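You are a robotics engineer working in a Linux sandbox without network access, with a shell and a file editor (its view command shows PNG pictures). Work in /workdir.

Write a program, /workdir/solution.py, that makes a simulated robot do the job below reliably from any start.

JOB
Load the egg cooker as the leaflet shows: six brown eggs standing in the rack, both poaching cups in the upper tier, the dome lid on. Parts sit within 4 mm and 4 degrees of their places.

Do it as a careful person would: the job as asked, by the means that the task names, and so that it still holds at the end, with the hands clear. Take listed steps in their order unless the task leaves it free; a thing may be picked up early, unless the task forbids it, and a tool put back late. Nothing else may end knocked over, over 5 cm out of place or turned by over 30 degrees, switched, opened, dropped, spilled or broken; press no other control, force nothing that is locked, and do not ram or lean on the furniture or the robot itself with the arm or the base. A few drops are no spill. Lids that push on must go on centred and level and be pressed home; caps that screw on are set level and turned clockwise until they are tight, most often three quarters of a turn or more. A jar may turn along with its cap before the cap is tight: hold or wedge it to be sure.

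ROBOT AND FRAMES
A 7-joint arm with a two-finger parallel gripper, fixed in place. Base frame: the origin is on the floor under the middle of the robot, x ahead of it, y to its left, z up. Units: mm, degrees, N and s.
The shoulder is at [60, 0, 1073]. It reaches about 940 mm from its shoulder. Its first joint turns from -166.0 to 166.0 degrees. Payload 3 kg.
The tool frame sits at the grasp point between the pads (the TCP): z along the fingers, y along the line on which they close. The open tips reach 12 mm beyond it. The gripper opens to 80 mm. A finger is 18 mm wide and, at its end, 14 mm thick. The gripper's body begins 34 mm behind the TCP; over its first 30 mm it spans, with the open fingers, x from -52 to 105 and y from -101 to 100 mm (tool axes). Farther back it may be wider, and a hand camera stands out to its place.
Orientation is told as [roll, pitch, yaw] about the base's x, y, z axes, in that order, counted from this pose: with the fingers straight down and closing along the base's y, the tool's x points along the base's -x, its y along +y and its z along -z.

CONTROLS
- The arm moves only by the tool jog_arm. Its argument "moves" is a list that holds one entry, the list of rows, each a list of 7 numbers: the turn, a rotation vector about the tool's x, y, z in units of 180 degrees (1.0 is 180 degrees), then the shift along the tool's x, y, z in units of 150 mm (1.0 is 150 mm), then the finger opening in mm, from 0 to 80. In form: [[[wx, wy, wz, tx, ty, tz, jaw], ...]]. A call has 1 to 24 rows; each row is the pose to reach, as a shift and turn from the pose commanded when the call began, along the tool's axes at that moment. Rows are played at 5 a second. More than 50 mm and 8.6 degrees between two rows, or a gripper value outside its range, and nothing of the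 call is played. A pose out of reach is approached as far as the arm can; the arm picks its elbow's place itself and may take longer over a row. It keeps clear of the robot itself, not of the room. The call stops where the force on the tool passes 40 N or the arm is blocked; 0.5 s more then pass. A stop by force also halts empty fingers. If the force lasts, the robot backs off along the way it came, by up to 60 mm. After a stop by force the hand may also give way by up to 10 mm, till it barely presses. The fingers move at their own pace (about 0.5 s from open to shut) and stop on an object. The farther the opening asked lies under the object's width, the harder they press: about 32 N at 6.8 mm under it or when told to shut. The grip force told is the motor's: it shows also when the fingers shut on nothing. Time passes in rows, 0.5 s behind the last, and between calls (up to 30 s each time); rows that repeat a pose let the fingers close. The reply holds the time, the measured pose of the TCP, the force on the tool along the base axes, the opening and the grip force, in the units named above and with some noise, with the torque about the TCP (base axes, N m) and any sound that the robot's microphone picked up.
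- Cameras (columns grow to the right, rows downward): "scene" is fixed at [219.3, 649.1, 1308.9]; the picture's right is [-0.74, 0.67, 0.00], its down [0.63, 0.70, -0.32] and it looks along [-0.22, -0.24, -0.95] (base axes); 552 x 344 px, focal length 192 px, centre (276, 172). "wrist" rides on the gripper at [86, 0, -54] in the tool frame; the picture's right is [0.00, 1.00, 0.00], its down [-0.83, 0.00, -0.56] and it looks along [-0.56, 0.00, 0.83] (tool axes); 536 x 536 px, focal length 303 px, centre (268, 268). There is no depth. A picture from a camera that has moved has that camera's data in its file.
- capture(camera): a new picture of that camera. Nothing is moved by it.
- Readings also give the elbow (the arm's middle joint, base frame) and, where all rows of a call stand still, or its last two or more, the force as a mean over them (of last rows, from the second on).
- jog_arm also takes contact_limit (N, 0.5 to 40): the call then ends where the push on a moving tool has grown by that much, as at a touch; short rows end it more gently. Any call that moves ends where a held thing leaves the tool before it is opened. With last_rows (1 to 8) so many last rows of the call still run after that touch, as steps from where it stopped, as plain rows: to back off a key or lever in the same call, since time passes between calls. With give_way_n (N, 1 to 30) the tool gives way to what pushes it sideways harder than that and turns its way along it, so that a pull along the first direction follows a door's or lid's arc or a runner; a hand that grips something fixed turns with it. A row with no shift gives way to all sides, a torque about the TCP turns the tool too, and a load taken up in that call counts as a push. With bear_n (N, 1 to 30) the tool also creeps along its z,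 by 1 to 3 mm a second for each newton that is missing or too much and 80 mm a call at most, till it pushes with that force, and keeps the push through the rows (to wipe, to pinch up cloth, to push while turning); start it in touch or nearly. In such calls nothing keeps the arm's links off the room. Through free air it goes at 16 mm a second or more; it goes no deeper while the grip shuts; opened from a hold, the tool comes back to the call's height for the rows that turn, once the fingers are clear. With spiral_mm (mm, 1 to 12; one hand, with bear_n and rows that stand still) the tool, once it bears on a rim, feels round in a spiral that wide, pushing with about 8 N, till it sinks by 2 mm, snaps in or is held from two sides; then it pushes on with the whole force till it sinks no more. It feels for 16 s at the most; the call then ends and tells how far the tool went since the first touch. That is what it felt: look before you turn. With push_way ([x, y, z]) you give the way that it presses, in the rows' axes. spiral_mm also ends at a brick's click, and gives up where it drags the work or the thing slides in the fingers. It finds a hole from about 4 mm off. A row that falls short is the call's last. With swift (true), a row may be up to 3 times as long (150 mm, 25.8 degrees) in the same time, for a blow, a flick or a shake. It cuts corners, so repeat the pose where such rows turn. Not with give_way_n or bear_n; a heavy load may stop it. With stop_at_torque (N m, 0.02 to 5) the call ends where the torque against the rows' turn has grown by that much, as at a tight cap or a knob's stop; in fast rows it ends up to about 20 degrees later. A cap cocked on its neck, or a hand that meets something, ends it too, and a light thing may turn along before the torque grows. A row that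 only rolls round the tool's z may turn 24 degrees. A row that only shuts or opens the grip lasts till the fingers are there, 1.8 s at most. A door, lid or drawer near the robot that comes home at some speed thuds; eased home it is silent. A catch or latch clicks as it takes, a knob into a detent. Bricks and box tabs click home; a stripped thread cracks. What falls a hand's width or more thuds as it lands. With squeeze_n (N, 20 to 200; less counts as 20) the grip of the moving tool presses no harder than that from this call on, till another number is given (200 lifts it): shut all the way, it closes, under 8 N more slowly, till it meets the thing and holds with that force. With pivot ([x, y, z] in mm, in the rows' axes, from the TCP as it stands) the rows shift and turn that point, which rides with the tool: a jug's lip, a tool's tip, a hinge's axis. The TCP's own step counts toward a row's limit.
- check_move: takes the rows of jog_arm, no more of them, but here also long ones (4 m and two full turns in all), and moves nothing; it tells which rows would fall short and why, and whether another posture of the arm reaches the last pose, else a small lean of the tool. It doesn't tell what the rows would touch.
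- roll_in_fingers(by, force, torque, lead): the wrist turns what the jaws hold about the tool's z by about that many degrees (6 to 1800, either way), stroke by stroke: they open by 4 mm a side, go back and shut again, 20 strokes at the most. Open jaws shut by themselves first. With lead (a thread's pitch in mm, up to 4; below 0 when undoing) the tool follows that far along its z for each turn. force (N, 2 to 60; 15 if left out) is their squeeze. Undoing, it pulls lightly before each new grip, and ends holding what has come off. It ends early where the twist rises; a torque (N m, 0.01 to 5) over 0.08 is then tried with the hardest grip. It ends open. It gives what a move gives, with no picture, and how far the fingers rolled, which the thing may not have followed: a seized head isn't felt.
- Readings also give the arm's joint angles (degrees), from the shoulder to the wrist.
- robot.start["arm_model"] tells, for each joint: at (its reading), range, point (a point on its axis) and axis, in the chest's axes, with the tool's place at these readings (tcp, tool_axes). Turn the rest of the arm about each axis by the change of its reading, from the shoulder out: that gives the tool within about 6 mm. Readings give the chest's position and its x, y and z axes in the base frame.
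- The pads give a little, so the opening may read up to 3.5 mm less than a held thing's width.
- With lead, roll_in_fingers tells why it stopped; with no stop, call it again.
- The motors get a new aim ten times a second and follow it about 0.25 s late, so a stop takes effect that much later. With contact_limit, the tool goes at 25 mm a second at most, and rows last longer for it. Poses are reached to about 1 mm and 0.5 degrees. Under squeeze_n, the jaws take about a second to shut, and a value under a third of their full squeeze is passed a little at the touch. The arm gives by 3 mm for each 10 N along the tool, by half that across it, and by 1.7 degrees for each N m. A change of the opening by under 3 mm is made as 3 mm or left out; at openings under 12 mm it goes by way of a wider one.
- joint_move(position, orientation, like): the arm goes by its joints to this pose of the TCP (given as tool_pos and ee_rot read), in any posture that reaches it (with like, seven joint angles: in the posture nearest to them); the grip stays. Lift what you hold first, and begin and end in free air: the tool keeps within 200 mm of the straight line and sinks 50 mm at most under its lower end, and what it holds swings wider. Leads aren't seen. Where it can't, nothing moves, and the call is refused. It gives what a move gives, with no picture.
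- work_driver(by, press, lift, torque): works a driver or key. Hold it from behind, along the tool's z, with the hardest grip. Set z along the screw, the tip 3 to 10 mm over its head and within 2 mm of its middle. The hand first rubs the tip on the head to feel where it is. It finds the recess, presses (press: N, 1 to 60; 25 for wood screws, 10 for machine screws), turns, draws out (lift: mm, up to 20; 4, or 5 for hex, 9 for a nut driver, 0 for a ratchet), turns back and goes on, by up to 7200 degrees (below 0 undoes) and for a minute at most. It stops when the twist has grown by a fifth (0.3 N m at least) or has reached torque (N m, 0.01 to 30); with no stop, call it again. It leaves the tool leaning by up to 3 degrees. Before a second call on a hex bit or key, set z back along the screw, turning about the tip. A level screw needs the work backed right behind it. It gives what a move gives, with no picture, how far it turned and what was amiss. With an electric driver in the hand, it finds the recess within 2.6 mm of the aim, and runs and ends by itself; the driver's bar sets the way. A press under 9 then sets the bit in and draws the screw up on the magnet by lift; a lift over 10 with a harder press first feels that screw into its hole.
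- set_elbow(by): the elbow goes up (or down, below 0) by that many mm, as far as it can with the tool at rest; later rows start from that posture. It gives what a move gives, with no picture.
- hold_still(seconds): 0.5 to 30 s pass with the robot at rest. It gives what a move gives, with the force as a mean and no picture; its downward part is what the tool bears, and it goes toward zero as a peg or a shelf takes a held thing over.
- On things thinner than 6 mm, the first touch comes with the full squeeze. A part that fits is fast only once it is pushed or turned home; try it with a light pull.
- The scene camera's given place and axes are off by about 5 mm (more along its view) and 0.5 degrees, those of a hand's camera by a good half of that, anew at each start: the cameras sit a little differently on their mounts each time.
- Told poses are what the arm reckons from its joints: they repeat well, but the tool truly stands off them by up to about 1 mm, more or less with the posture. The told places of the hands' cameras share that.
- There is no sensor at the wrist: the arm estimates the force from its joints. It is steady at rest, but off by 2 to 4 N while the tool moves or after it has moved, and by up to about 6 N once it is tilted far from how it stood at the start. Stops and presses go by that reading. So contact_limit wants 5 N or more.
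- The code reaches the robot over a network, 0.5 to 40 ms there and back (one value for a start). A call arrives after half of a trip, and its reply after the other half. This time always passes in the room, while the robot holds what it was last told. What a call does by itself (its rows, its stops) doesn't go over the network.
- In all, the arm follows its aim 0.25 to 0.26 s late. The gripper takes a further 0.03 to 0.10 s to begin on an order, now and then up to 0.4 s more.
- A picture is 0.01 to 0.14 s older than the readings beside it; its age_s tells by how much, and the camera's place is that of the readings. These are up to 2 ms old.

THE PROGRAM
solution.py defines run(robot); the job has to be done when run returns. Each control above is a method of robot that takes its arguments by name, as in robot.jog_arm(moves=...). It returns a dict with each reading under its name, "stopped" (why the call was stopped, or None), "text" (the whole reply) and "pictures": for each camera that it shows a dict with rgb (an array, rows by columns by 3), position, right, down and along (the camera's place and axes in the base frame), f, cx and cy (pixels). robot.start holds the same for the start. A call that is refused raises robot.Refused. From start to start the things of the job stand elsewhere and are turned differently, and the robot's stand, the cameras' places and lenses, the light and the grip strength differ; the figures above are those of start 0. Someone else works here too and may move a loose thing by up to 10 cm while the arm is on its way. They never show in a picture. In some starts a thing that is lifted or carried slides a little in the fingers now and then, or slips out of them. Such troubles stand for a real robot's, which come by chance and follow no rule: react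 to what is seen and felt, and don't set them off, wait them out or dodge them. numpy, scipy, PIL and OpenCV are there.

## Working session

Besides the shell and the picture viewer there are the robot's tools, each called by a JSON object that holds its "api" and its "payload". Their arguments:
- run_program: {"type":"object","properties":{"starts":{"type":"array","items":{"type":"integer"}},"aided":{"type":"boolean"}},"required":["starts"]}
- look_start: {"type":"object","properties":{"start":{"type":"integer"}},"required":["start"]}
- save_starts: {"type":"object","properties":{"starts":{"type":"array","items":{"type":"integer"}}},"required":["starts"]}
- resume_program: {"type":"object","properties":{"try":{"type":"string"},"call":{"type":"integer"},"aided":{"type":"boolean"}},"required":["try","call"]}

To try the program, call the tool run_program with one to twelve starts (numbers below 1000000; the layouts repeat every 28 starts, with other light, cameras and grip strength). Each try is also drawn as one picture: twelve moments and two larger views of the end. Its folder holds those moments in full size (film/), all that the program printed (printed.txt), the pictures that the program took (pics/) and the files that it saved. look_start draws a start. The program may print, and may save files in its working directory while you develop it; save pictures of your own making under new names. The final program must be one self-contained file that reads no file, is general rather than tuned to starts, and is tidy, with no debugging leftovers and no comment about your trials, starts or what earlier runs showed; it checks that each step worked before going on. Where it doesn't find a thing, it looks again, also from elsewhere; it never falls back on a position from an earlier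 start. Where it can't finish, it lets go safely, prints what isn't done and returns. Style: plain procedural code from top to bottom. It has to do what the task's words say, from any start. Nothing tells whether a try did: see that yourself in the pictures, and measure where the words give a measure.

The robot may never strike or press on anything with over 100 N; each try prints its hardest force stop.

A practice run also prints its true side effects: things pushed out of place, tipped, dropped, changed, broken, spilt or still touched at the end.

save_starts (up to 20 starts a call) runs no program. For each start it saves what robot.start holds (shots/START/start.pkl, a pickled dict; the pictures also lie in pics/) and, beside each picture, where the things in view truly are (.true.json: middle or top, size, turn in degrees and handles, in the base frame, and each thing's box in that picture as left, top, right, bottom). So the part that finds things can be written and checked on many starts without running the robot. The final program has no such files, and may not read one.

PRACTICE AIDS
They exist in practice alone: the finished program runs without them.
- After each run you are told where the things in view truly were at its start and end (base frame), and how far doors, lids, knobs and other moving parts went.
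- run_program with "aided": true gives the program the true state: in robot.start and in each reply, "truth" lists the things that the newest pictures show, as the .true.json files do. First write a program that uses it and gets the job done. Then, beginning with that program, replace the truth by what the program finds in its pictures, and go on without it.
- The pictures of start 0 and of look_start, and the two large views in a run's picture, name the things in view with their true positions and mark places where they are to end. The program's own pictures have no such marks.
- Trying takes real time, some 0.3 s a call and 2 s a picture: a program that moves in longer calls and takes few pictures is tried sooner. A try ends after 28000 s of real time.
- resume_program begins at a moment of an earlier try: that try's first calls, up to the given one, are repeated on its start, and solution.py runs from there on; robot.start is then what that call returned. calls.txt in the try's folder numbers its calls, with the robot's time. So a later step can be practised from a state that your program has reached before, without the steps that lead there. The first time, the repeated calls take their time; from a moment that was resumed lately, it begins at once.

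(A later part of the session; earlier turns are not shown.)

View /workdir/dev/m.png

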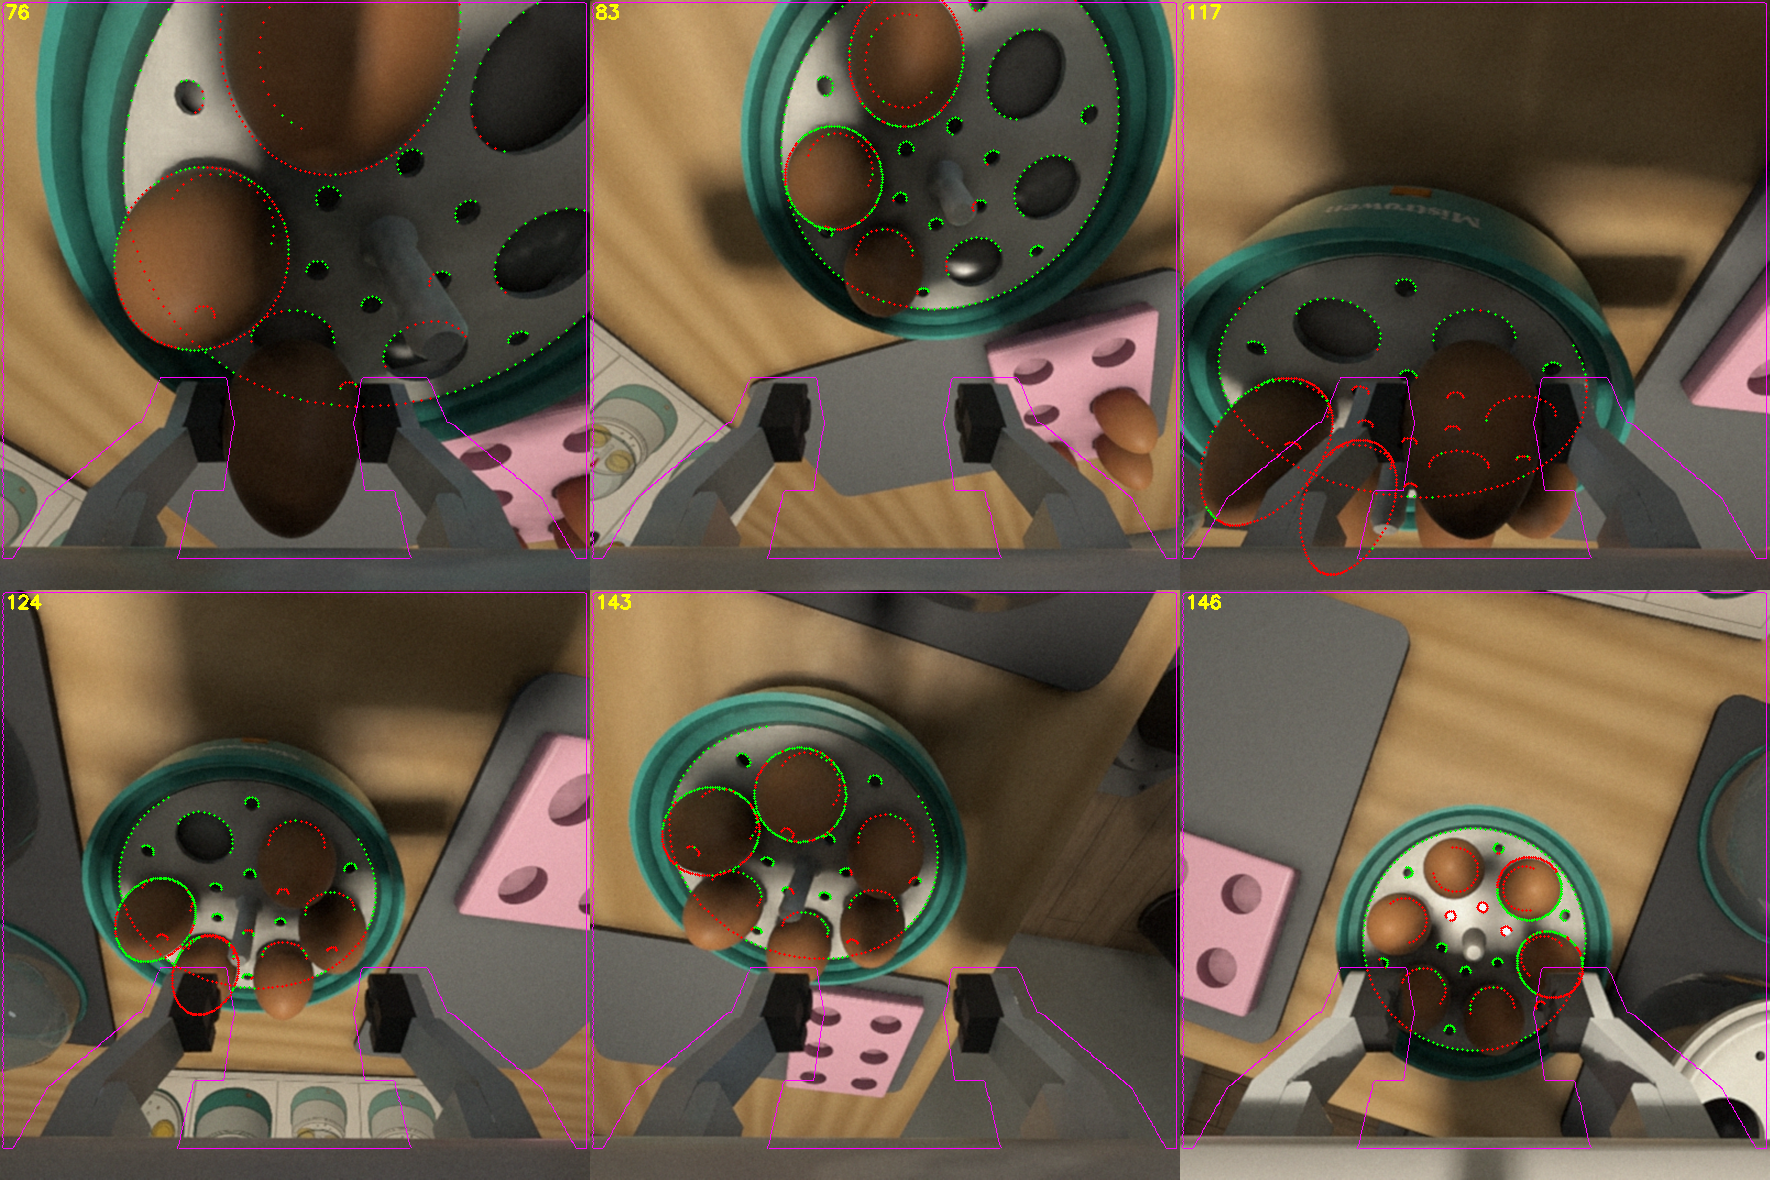

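```bash
cd /workdir && ls . dev runs && cat dev/p1_head.py && cat dev/p2_vision.py
```

```text
.:
dev
pics
runs
shots
solution.py
start0

dev:
aided.py
c005.npy
cal.py
cal2.py
fing.py
geo.py
lib.py
m.png
m2.png
mont.py
motion.py
ov0.png
ov1.png
ov2.png
overview.py
p1_head.py
p2_vision.py
rings.py
short.py
side.py
t1.py
t2.py
t3.py

runs:
002_start1
004_start0
005_start0
006_start0
007_start1
007_start2
007_start3
007_start4
007_start5
007_start6
008_start2
009_start1
009_start2
009_start3
009_start4
"""Load the egg cooker as its leaflet shows: rack, six eggs, upper tier, two cups, lid.

Units are mm, degrees and N. A pose is a pair (point, axes) in the base frame; a part's
origin is the middle of its foot, an egg's is its middle.
"""
from types import SimpleNamespace

import cv2
import numpy as np
from scipy.ndimage import map_coordinates, maximum_filter
from scipy.optimize import least_squares
from scipy.spatial.transform import Rotation

UP = np.array([0.0, 0.0, 1.0])
HAND_DOWN = np.diag([-1.0, 1.0, -1.0])

# Round edges of the parts: distance from the axis, bearing, radius, height of the top edge,
# height of the lower edge (None where it doesn't show), +1 for a rim or -1 for a hole.
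EDGES = {
    "base": [(0, 0, 94.7, 60, None, 1), (0, 0, 74.9, 43.8, None, -1)],
    "rack": [(0, 0, 80, 4, None, 1)]
    + [(52, a, 16, 4, None, -1) for a in range(0, 360, 60)]
    + [(r, a, 3.5, 4, None, -1) for r in (24, 68) for a in range(30, 360, 60)],
    "tier": [(0, 0, 87.7, 71, None, 1)]
    + [(44, a, 25.5, 70, None, -1) for a in (0, 180)]
    + [(r, a + b, 3, 70, None, -1) for a in (90, 270)
       for r, b in ((40, 0), (62, 0), (56.5, 22.9), (56.5, -22.9))],
    "cup": [(0, 0, 29, 29, 15, 1)],
    "lid": [(0, 0, 15.6, 79.3, None, 1), (0, 0, 89, 2, 2, 1)],
}
# How far the egg's shell reaches in a direction, as a cosine series in the angle from its tip.
EGG_SHAPE = np.array([24.6, -0.7, 3.5, 0.7, -0.1, 0.0, 0.0])
REPEAT = {"rack": 60, "tier": 180}  # the turn after which a part looks the same

state = SimpleNamespace(mount=np.zeros(6))


# ---------------------------------------------------------------- geometry

def turn(vector):
    return Rotation.from_rotvec(vector, degrees=True).as_matrix()


def turn_of(axes):
    return Rotation.from_matrix(axes).as_rotvec(degrees=True)


def yawed(angle):
    return turn(UP * angle)


def heading(angle):
    return yawed(angle)[:, 0]


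def bearing(vector):
    return np.degrees(np.arctan2(vector[1], vector[0]))


def wrapped(angle, period=360):
    return (angle + period / 2) % period - period / 2


def apart(a, b):
    return np.hypot(a[0] - b[0], a[1] - b[1])


def at_height(point, z):
    return np.array([point[0], point[1], z])


def yaw_of(pose):
    axes = pose[1]
    return bearing((axes[0, 0] + axes[1, 1], axes[1, 0] - axes[0, 1]))


def tilt_of(pose):
    return np.degrees(np.arccos(np.clip(pose[1][2, 2], -1, 1)))


def joined(a, b):
    return a[0] + a[1] @ b[0], a[1] @ b[1]


def inverse(pose):
    return -pose[1].T @ pose[0], pose[1].T


def unit(vectors):
    return vectors / (np.linalg.norm(vectors, axis=-1, keepdims=True) + 1e-9)


# ---------------------------------------------------------------- pictures

def make_shot(picture, gap=None):
    """A picture with its camera; gap is the finger opening if it is the hand's camera."""
    shot = SimpleNamespace(
        rgb=cv2.GaussianBlur(picture["rgb"].astype(np.float32), (0, 0), 0.6),
        told=(np.array(picture["position"], float),
              np.array([picture["right"], picture["down"], picture["along"]], float).T),
        focal=picture["f"], centre=np.array([picture["cx"], picture["cy"]]) - 0.5,
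        on_hand=gap is not None)
    shot.clear = np.zeros(shot.rgb.shape[:2], np.uint8)
    shot.clear[3:-3, 3:-3] = 1
    if shot.on_hand:
        hide_hand(shot, gap)
    return shot


def hide_hand(shot, gap):
    """Strike the fingers and the gripper's body out of a picture of the hand's camera."""
    axes = np.array([[0, 1, 0], [-0.827, 0, -0.562], [-0.562, 0, 0.827]]).T
    blocks = [[(x, side * (gap / 2 + y), z) for x in (-11, 11) for y, z in section]
              for side in (-1, 1)
              for section in ([(-2, 13), (17, 13), (17, -8), (-2, -8)],
                              [(6, -2), (18, -2), (30, -20), (30, -45), (6, -45)])]
    blocks.append([(9, y, z) for y in (-90, 90) for z in (-30, -60)])
    for block in blocks:
        seen = (np.array(block) - (86, 0, -54)) @ axes
        corners = seen[:, :2] / seen[:, 2:] * shot.focal + shot.centre
        cv2.fillConvexPoly(shot.clear, cv2.convexHull(corners.astype(np.int32)), 0)


def camera(shot):
    return joined(shot.told, (state.mount[:3], turn(state.mount[3:]))) if shot.on_hand else shot.told


def project(shot, points):
    eye, axes = camera(shot)
    seen = (points - eye) @ axes
    return seen[..., :2] / np.maximum(seen[..., 2:], 1) * shot.focal + shot.centre


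def rays(shot, pixels):
    flat = (np.asarray(pixels, float) - shot.centre) / shot.focal
    return np.concatenate([flat, np.ones_like(flat[..., :1])], -1) @ camera(shot)[1].T


def sample(image, pixels, mode="nearest"):
    if image.ndim == 3:
        return np.stack([sample(image[..., k], pixels) for k in range(3)], -1)
    return map_coordinates(image, [pixels[..., 1], pixels[..., 0]], order=1, mode=mode)


def tone(kind, rgb):
    """A measure that is higher on the part than around it, in light and in shadow."""
    red, green, blue = np.moveaxis(rgb, -1, 0)
    if kind in ("base", "lid"):
        return (green - red) / (green + red + 20)
    if kind in ("rack", "tier"):
        return 0.5 * np.log(rgb.min(-1) + 15)
    return (red - blue) / (red + blue + 20)


# ---------------------------------------------------------------- outlines and their fit

def egg_point(normals):
    """The points of the egg's shell that have these normals."""
    angle = np.arccos(np.clip(normals[:, 2:], -1, 1))
    order = np.arange(len(EGG_SHAPE))
    reach = np.cos(angle * order) @ EGG_SHAPE
    slope = -np.sin(angle * order) @ (EGG_SHAPE * order)
    along = np.c_[unit(normals[:, :2]) * np.cos(angle), -np.sin(angle)]
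    return normals * reach[:, None] + along * slope[:, None]


def outline(kind, pose, eye):
    """Points of a part's outline seen from the eye, and the way out of the part at each."""
    eye = pose[1].T @ (eye - pose[0])
    if kind == "egg":
        toward = unit(eye)
        side = unit(np.cross(toward, (0.3, 0.1, 0.9)))
        angle = np.linspace(0, 2 * np.pi, 120, endpoint=False)[:, None]
        around = np.cos(angle) * side + np.sin(angle) * np.cross(toward, side)
        normals = around
        for _ in range(3):
            sine = (egg_point(normals) * normals).sum(1, keepdims=True) / np.linalg.norm(eye)
            sine = np.minimum(sine, 0.9)
            normals = around * np.sqrt(1 - sine ** 2) + toward * sine
        return egg_point(normals), normals
    points, normals = [], []
    for offset, direction, radius, top, bottom, side in EDGES[kind]:
        angle = np.linspace(0, 2 * np.pi, int(10 + 1.6 * radius), endpoint=False)
        radial = np.c_[np.cos(angle), np.sin(angle), 0 * angle]
        ring = offset * heading(direction) + radius * radial + top * UP
        wall_shows = side * (radial * unit(eye - ring)).sum(1)
        keep = wall_shows < (0.3 if kind == "base" and side < 0 else 0.12)
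        if bottom is not None:
            ring[wall_shows > 0, 2], keep = bottom, np.full(len(ring), True)
        across = unit(np.cross(ring - eye, np.cross(UP, radial)))
        across *= np.sign((across * radial).sum(1, keepdims=True)) * side
        points.append(ring[keep])
        normals.append(across[keep])
    return np.vstack(points), np.vstack(normals)


def match_edges(kind, pose, shot, reach, covered):
    """For each outline point in view: the picture's edge within reach (px) across the outline."""
    eye, axes = camera(shot)
    points, normals = outline(kind, pose, eye)
    placed = pose[0] + points @ pose[1].T
    pixels = project(shot, placed)
    shown = sample(shot.clear, pixels, "constant") > 0.5
    if covered:
        shown &= ~covered(shot, placed, pixels)
    points, pixels = points[shown], pixels[shown]
    across = unit((normals[shown] @ pose[1].T @ axes)[:, :2])
    steps = np.arange(-reach - 2.5, reach + 2.6, 0.25)
    colours = sample(shot.rgb, pixels[:, None] + steps[:, None] * across[:, None])
    level, steps = tone(kind, colours), steps[4:-4]
    drop = level[:, :-8] - level[:, 8:]
    best = (drop * (np.abs(steps) <= reach) * (1 - 0.3 * np.abs(steps) / reach)).argmax(1)
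    change = np.linalg.norm(colours[:, 2:-6] - colours[:, 6:-2], axis=-1)
    change *= np.abs(steps - steps[best, None]) <= 1.5
    weight = np.maximum(change - 0.5 * change.max(1, keepdims=True), 0) + 1e-9
    found = drop[np.arange(len(best)), best] > 0.035
    edges = pixels + across * ((weight * steps).sum(1) / weight.sum(1))[:, None]
    return SimpleNamespace(shot=shot, points=points[found], edges=edges[found],
                           across=across[found], shown=len(points))


def fit(kind, pose, shots, slack=(30, 30, 10, 0.01, 0.01, 20), reach=6, covered=None,
        calibrate=False):
    """Lay a part's outline on the pictures' edges.

    slack tells how far the pose may be off (shift and turn, base axes) and reach how far an
    edge is sought (px). With calibrate the hand camera's mount is fitted too. Returns the pose
    and the share of the outline in view that lies on an edge.
    """
    slack = np.r_[slack, 0.3, (6, 6, 8, 0.5, 0.5, 0.5) if calibrate else ()]
    change, share = np.zeros(len(slack)), 0.0

    def changed(values):
        if calibrate:
            state.mount = values[7:].copy()
        return pose[0] + values[:3], turn(values[3:6]) @ pose[1]

    def misses(values):
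        point, axes = changed(values)
        return np.concatenate([
            ((project(m.shot, point + m.points @ axes.T) - m.edges) * m.across).sum(1) + values[6]
            for m in matches])

    for width in (reach, reach, reach * 0.6, 3, 2, 2):
        matches = [match_edges(kind, changed(change), s, max(width, 2), covered) for s in shots]
        if sum(len(m.points) for m in matches) < 15:
            return pose, 0.0
        scale = max(width / 5, 0.4)
        for _ in range(2):
            weight = 1 / np.hypot(scale, misses(change))
            change = least_squares(lambda v: np.r_[misses(v) * weight * 0.4, v / slack],
                                   change, x_scale=slack, max_nfev=4).x
        share = (np.abs(misses(change)) < 0.9).sum() / max(sum(m.shown for m in matches), 40)
    return changed(change), share
```

```bash
cd /workdir && cat dev/lib.py && cat dev/motion.py && cat dev/aided.py | sed -n 1,400p
```

```text
import glob, json, re, ast, os
for f in sorted(glob.glob('/workdir/dev/p[123]_*.py')): exec(compile(open(f).read(),f,'exec'))
def rundir(run): return glob.glob(f'/workdir/runs/{run}*')[0]
def load(run,n,gap=80,cam='wrist'):
    f=f'{rundir(run)}/pics/{n:03d}_{cam}.png'
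    d=json.load(open(f[:-4]+'.json')); d['rgb']=cv2.imread(f)[:,:,::-1].copy(); s=make_shot(d,gap if cam=='wrist' else None); s.raw=d['rgb']; s.n=n; return s
def nums(run): return sorted(int(os.path.basename(f)[:3]) for f in glob.glob(rundir(run)+'/pics/*_wrist.png'))
def P(x,y,z,a=0): return np.array([x,y,z],float),yawed(a)
def fmt(r):
    p,s=r if np.ndim(r[1])==0 else (r,0); t=p[1][:,2]
    return '[%.1f %.1f %.1f] yaw %.1f tilt (%.1f %.1f) share %.2f'%(*p[0],yaw_of(p),np.degrees(t[0]),np.degrees(t[1]),s)
def draw(shot,items,sc=1.5,covered=None):
    im=cv2.resize(shot.raw[:,:,::-1],None,fx=sc,fy=sc,interpolation=cv2.INTER_CUBIC)
    cl=cv2.resize(shot.clear,im.shape[1::-1]); im[cv2.Canny(cl*255,10,20)>0]=(255,0,255)
    for kind,pose in items:
        m=match_edges(kind,pose,shot,2,covered); pts,_=outline(kind,pose,camera(shot)[0])
        for u in project(shot,pose[0]+pts@pose[1].T): cv2.circle(im,tuple(int(x) for x in np.clip((u+.5)*sc,-9,3000)),1,(0,0,255),-1)
        u=project(shot,pose[0]+m.points@pose[1].T); ok=np.abs(((u-m.edges)*m.across).sum(1))<.9
        for q in u[ok]: cv2.circle(im,tuple(int(x) for x in (q+.5)*sc),1,(0,255,0),-1)
    cv2.putText(im,str(shot.n),(5,18),0,.6,(0,255,255),2)
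    return im
def sheet(ims,cols,out='/workdir/dev/m.png'):
    h=max(i.shape[0] for i in ims);w=max(i.shape[1] for i in ims)
    ims=[cv2.copyMakeBorder(i,0,h-i.shape[0],0,w-i.shape[1],0) for i in ims]
    while len(ims)%cols: ims.append(np.zeros_like(ims[0]))
    cv2.imwrite(out,np.vstack([np.hstack(ims[i:i+cols]) for i in range(0,len(ims),cols)]))
import numpy as np, cv2
from scipy.spatial.transform import Rotation as Rot
R0=np.diag([-1.,1.,-1.])
def ori(rpy): return Rot.from_euler('xyz',rpy,degrees=True).as_matrix()@R0
class S: pass
def init(robot):
    S.robot=robot; S.last=robot.start; S.jaw=80.
def pose(): return np.array(S.last['tool_pos'],float), ori(S.last['ee_rot'])
def go(p,R=None,jaw=None,step=45.,hold=0,**kw):
    p0,Ra=pose()
    if R is None: R=Ra
    if jaw is not None: S.jaw=jaw
    p=np.array(p,float)
    while True:
        p0,Ra=pose()
        w=Rot.from_matrix(Ra.T@R).as_rotvec(degrees=True); t=Ra.T@(p-p0)
        n=max(1,int(np.ceil(max(np.linalg.norm(t)/step,np.linalg.norm(w)/8))))
        m=min(n,24-hold)
        rows=[[*(w*k/n/180),*(t*k/n/150),S.jaw] for k in range(1,m+1)]
        rows+= [rows[-1]]*hold
        S.last=S.robot.jog_arm(moves=[[[float(x) for x in r] for r in rows]],**kw)
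        if S.last['stopped'] or m==n: break
    print('go',np.round(p,1),'->',S.last['tool_pos'],S.last['ee_rot'],'F',S.last['wrist_force'],'gap',S.last['finger_gap'],S.last['grip_force'],S.last['stopped'],S.last['joint angles'])
    return S.last
CAM=np.array([86,0,-54.]); AL=np.array([-0.5617,0,0.8273])
def look_pose(target,dist,yaw,tilt):
    # tilt: angle of the view from straight down, towards yaw
    R=Rot.from_euler('z',yaw,degrees=True).as_matrix()@Rot.from_euler('y',34.2-tilt,degrees=True).as_matrix()@R0
    c=np.array(target)-dist*(R@AL)
    return c-R@CAM,R
SH=np.array([60,0,1073.])
def Rz(a): return Rot.from_euler('z',a,degrees=True).as_matrix()
def Ry(a): return Rot.from_euler('y',a,degrees=True).as_matrix()
def azim(p): return np.degrees(np.arctan2(p[1]-SH[1],p[0]-SH[0]))
def toolR(az,lean,spin): # lean outward, spin about vertical-at-zero-lean
    return Rz(az)@Ry(-lean)@Rz(spin)@R0
def stretch(p,R):
    z=R[:,2]; f=np.array(p)-207*z; d=f-SH; a=d@z; r=np.linalg.norm(d-a*z)
    return np.hypot(a,r-88)
def view(target,dist,lean,spin,**k):
    R=toolR(azim(target),lean,spin)
    p=np.array(target)-dist*(R@AL)-R@CAM
    print('stretch',stretch(p,R))
    if stretch(p,R)>716: print('skip'); return
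    via(p,R); S.robot.capture(camera='wrist')
def spin_of(R,az):
    M=Rz(-az)@R@R0.T
    s=np.degrees(np.arctan2(M[1,0]-M[0,1],M[0,0]+M[1,1]))
    return (s+135)%360-135
def via(p,R):
    p0,Ra=pose()
    s0,s1=spin_of(Ra,azim(p0)),spin_of(R,azim(p))
    if abs(s0-s1)>120:
        m=(p0+p)/2; m[2]=max(m[2],950)
        go(m,toolR(azim(m),10,(s0+s1)/2))
    go(p,R)
import numpy as np, cv2
from scipy.spatial.transform import Rotation as Rot
R0=np.diag([-1.,1.,-1.])
def ori(rpy): return Rot.from_euler('xyz',rpy,degrees=True).as_matrix()@R0
class S: pass
def init(robot):
    S.robot=robot; S.last=robot.start; S.jaw=80.
def meas(): return np.array(S.last['tool_pos'],float), ori(S.last['ee_rot'])
def pose():
    if not hasattr(S,'cmd'): S.cmd=meas()
    return S.cmd
def go(p,R=None,jaw=None,step=45.,hold=0,**kw):
    p0,Ra=pose()
    if R is None: R=Ra
    if jaw is not None: S.jaw=jaw
    p=np.array(p,float)
    while True:
        p0,Ra=pose()
        w=Rot.from_matrix(Ra.T@R).as_rotvec(degrees=True); t=Ra.T@(p-p0)
        n=max(1,int(np.ceil(max(np.linalg.norm(t)/step,np.linalg.norm(w)/8))))
        m=min(n,24-hold)
        rows=[[*(w*k/n/180),*(t*k/n/150),S.jaw] for k in range(1,m+1)]
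        rows+= [rows[-1]]*hold
        S.last=S.robot.jog_arm(moves=[[[float(x) for x in r] for r in rows]],**kw)
        S.cmd=p0+(p-p0)*m/n,Ra@Rot.from_rotvec(w*m/n,degrees=True).as_matrix()
        st=S.last['stopped']
        if st and "row's line" in st:
            d=(p-p0)/np.linalg.norm(p-p0); S.cmd=p0+d*(d@(meas()[0]-p0)),Ra
        elif st or np.linalg.norm(meas()[0]-S.cmd[0])>4: S.cmd=meas()
        if S.last['stopped'] or m==n: break
    print('go',S.last['time_s'],np.round(p,1),'->',S.last['tool_pos'],S.last['ee_rot'],'F',S.last['wrist_force'],'gap',S.last['finger_gap'],S.last['grip_force'],S.last['stopped'],S.last['joint angles'])
    return S.last
CAM=np.array([86,0,-54.]); AL=np.array([-0.5617,0,0.8273])
def look_pose(target,dist,yaw,tilt):
    # tilt: angle of the view from straight down, towards yaw
    R=Rot.from_euler('z',yaw,degrees=True).as_matrix()@Rot.from_euler('y',34.2-tilt,degrees=True).as_matrix()@R0
    c=np.array(target)-dist*(R@AL)
    return c-R@CAM,R
SH=np.array([60,0,1073.])
def Rz(a): return Rot.from_euler('z',a,degrees=True).as_matrix()
def Ry(a): return Rot.from_euler('y',a,degrees=True).as_matrix()
def azim(p): return np.degrees(np.arctan2(p[1]-SH[1],p[0]-SH[0]))
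def toolR(az,lean,spin): # lean outward, spin about vertical-at-zero-lean
    return Rz(az)@Ry(-lean)@Rz(spin)@R0
def stretch(p,R):
    z=R[:,2]; f=np.array(p)-207*z; d=f-SH; a=d@z; r=np.linalg.norm(d-a*z)
    return np.hypot(a,r-88)
def view(target,dist,lean,spin,**k):
    R=toolR(azim(target),lean,spin)
    p=np.array(target)-dist*(R@AL)-R@CAM
    print('stretch',stretch(p,R))
    if stretch(p,R)>716: print('skip'); return
    via(p,R); S.robot.capture(camera='wrist')
def spin_of(R,az):
    M=Rz(-az)@R@R0.T
    s=np.degrees(np.arctan2(M[1,0]-M[0,1],M[0,0]+M[1,1]))
    return (s+135)%360-135
def via(p,R):
    p0,Ra=pose()
    s0,s1=spin_of(Ra,azim(p0)),spin_of(R,azim(p))
    if abs(s0-s1)>120:
        m=(p0+p)/2; m[2]=max(m[2],950)
        go(m,toolR(azim(m),10,(s0+s1)/2))
    go(p,R)
KNOWN=[]
def truth(tag,name=None):
    r=S.robot.capture(camera='wrist')
    t=r['truth']
    t=t['things'] if isinstance(t,dict) else t
    for x in t:
        old=[y for y in KNOWN if y['name']==x['name']]
        d=min([np.linalg.norm(np.array(y['centre'])-x['centre']) for y in old]+[1e4])
        if d>3:
            KNOWN.append(x)
            if d<1e4 and np.linalg.norm(np.array(x['centre'][:2])-S.last['tool_pos'][:2])>12: print('   MOVED',r['time_s'],tag,x['name'],x['centre'],x['yaw'],x['tilt'],round(d))
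        if name and name in x['name']: print('   T',tag,x['name'],x['centre'],x['yaw'],x['tilt'],x['foot_top_z'])
    return t
def settle(p,R): go(p,R,hold=2)
def rel(dz,**k):
    p,R=pose(); return go(p+[0,0,dz],R,**k)
def grip(n):
    p,R=pose(); go(p,R,jaw=0,hold=5,squeeze_n=n)
def run(robot):
    try: job(robot)
    except Exception as e: print('Error',repr(e))
    for i in range(60): print()
def job(robot):
    init(robot)
    T=robot.start['truth']; T=T['things'] if isinstance(T,dict) else T
    KNOWN[:]=T
    get=lambda n,T=T:[x for x in T if n in x['name']]
    off=np.array([0,0,0.])
    B=get('base')[0]; b=np.array(B['centre'])+off; by=B['yaw']
    at=lambda p,z:np.array([p[0],p[1],z])
    go([300,500,1050],toolR(60,10,90))
    go([330,540,1080],toolR(60,34,180)); truth('survey')
    K=get('rack')[0]; k=np.array(K['centre'])+off
    R=toolR(azim(k),34,180)
    go(at(k,850),R,jaw=50); K=get('rack',truth('pre','rack'))[0]; k=np.array(K['centre'])+off
    settle(at(k,815),R); settle(at(k,781),R); grip(40)
    go(at(k,880),R); truth('lift','rack')
    while S.last['finger_gap']<3:
        K=get('rack',truth('again','rack'))[0]; k=np.array(K['centre']); go(at(k,850),R,jaw=50);settle(at(k,781),R); grip(40); go(at(k,880),R)
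    d=(by-K['yaw']-(azim(b)-azim(k))+30)%60-30+azim(b)-azim(k); R=Rz(d)@R
    go(at(b,880),R); settle(at(b,840),R); truth('over','rack')
    rel(-30,step=4,contact_limit=6); truth('down','rack')
    rel(0,jaw=40,hold=3); rel(90); truth('placed','rack')
    eggs=sorted(get('brown'),key=lambda e:-e['centre'][0])
    for i,E in enumerate(eggs):
        e=np.array(E['centre'])+off
        yaw=E['yaw']+45+90*round((azim(e)-E['yaw']-45+30)/90)
        R=Rz(yaw)@R0
        via(at(e,900),R); go(at(e,850),R,jaw=54)
        t=get('brown',truth('pre')); E=min(t,key=lambda x:np.linalg.norm(np.array(x['centre'])-e)); print('   egg',E); e=np.array(E['centre'])+off
        settle(at(e,820),R); settle(at(e,784 if i<5 else 788.5),R); grip(20)
        go(at(e,885),R); t=get('brown',truth('lift')); print('   egg',max(t,key=lambda x:x['centre'][2]))
        a=by+60*i; h=b+52*np.array([np.cos(np.radians(a)),np.sin(np.radians(a)),0])
        y2=a+90-(55 if i<5 else 21.5); y2+=180*round((azim(h)+30-y2)/180); R=Rz(y2)@R0
        go(at(h,885),R); settle(at(h,825),R); t=get('brown',truth('over')); print('   egg',min(t,key=lambda x:np.linalg.norm(np.array(x['centre'])-h)))
        rel(-25,step=3,contact_limit=5); t=get('brown',truth('down')); print('   egg',min(t,key=lambda x:np.linalg.norm(np.array(x['centre'])-h)))
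        rel(0,jaw=48 if i<5 else 46,hold=3); rel(15,step=4); rel(75); t=get('brown',truth('placed')); print('   egg',min(t,key=lambda x:np.linalg.norm(np.array(x['centre'])-h)))
    K=get('tier')[0]; k=np.array(K['centre'])+off
    R=toolR(azim(k),34,180)
    via(at(b,930),toolR(azim(b),34,180)); truth('eggs','brown')
    go(at(k,930),R); go(at(k,900),R,jaw=50); K=get('tier',truth('pre','tier'))[0]; k=np.array(K['centre'])+off
    settle(at(k,870),R); settle(at(k,841),R); grip(60)
    go(at(k,950),R); truth('lift','tier')
    d=by-K['yaw']; R=Rz(d)@R
    go(at(b,950),R); truth('high','tier'); settle(at(b,905),R); truth('over','tier')
    rel(-30,step=4,contact_limit=6); truth('down','tier')
    rel(0,jaw=40,hold=3); rel(80); truth('placed','tier')
    for i,C in enumerate(get('cup')):
        e=np.array(C['centre'])+off
        R=toolR(azim(e),0,180)
        go(at(e,960),R,jaw=76); go(at(e,840),R); t=get('cup',truth('pre','cup')); C=min(t,key=lambda x:np.linalg.norm(np.array(x['centre'])-e)); e=np.array(C['centre'])+off
        settle(at(e,800),R); settle(at(e,778),R); grip(20)
        go(at(e,950),R); truth('lift','cup')
        a=by+180*i; h=b+44*np.array([np.cos(np.radians(a)),np.sin(np.radians(a)),0])
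        R=Rz(by+180)@R0
        go(at(h,950),R); settle(at(h,900),R); truth('over','cup')
        rel(-30,step=4,contact_limit=5); truth('down','cup')
        rel(0,jaw=68,hold=3); rel(80); truth('placed','cup')
    K=get('lid')[0]; k=np.array(K['centre'])+off
    R=toolR(azim(k),25,180)
    go(at(k,970),R); go(at(k,880),R,jaw=60); K=get('lid',truth('pre','lid'))[0]; k=np.array(K['centre'])+off
    settle(at(k,850),R); settle(at(k,823),R); grip(60)
    go(at(k,1000),R); truth('lift','lid')
    R=toolR(azim(b),25,180)
    go(at(b,1000),R); truth('high','lid'); settle(at(b,960),R); truth('over','lid')
    rel(-35,step=4,contact_limit=8); truth('down','lid')
    rel(0,jaw=60,hold=3); rel(80); truth('placed',' ')
```

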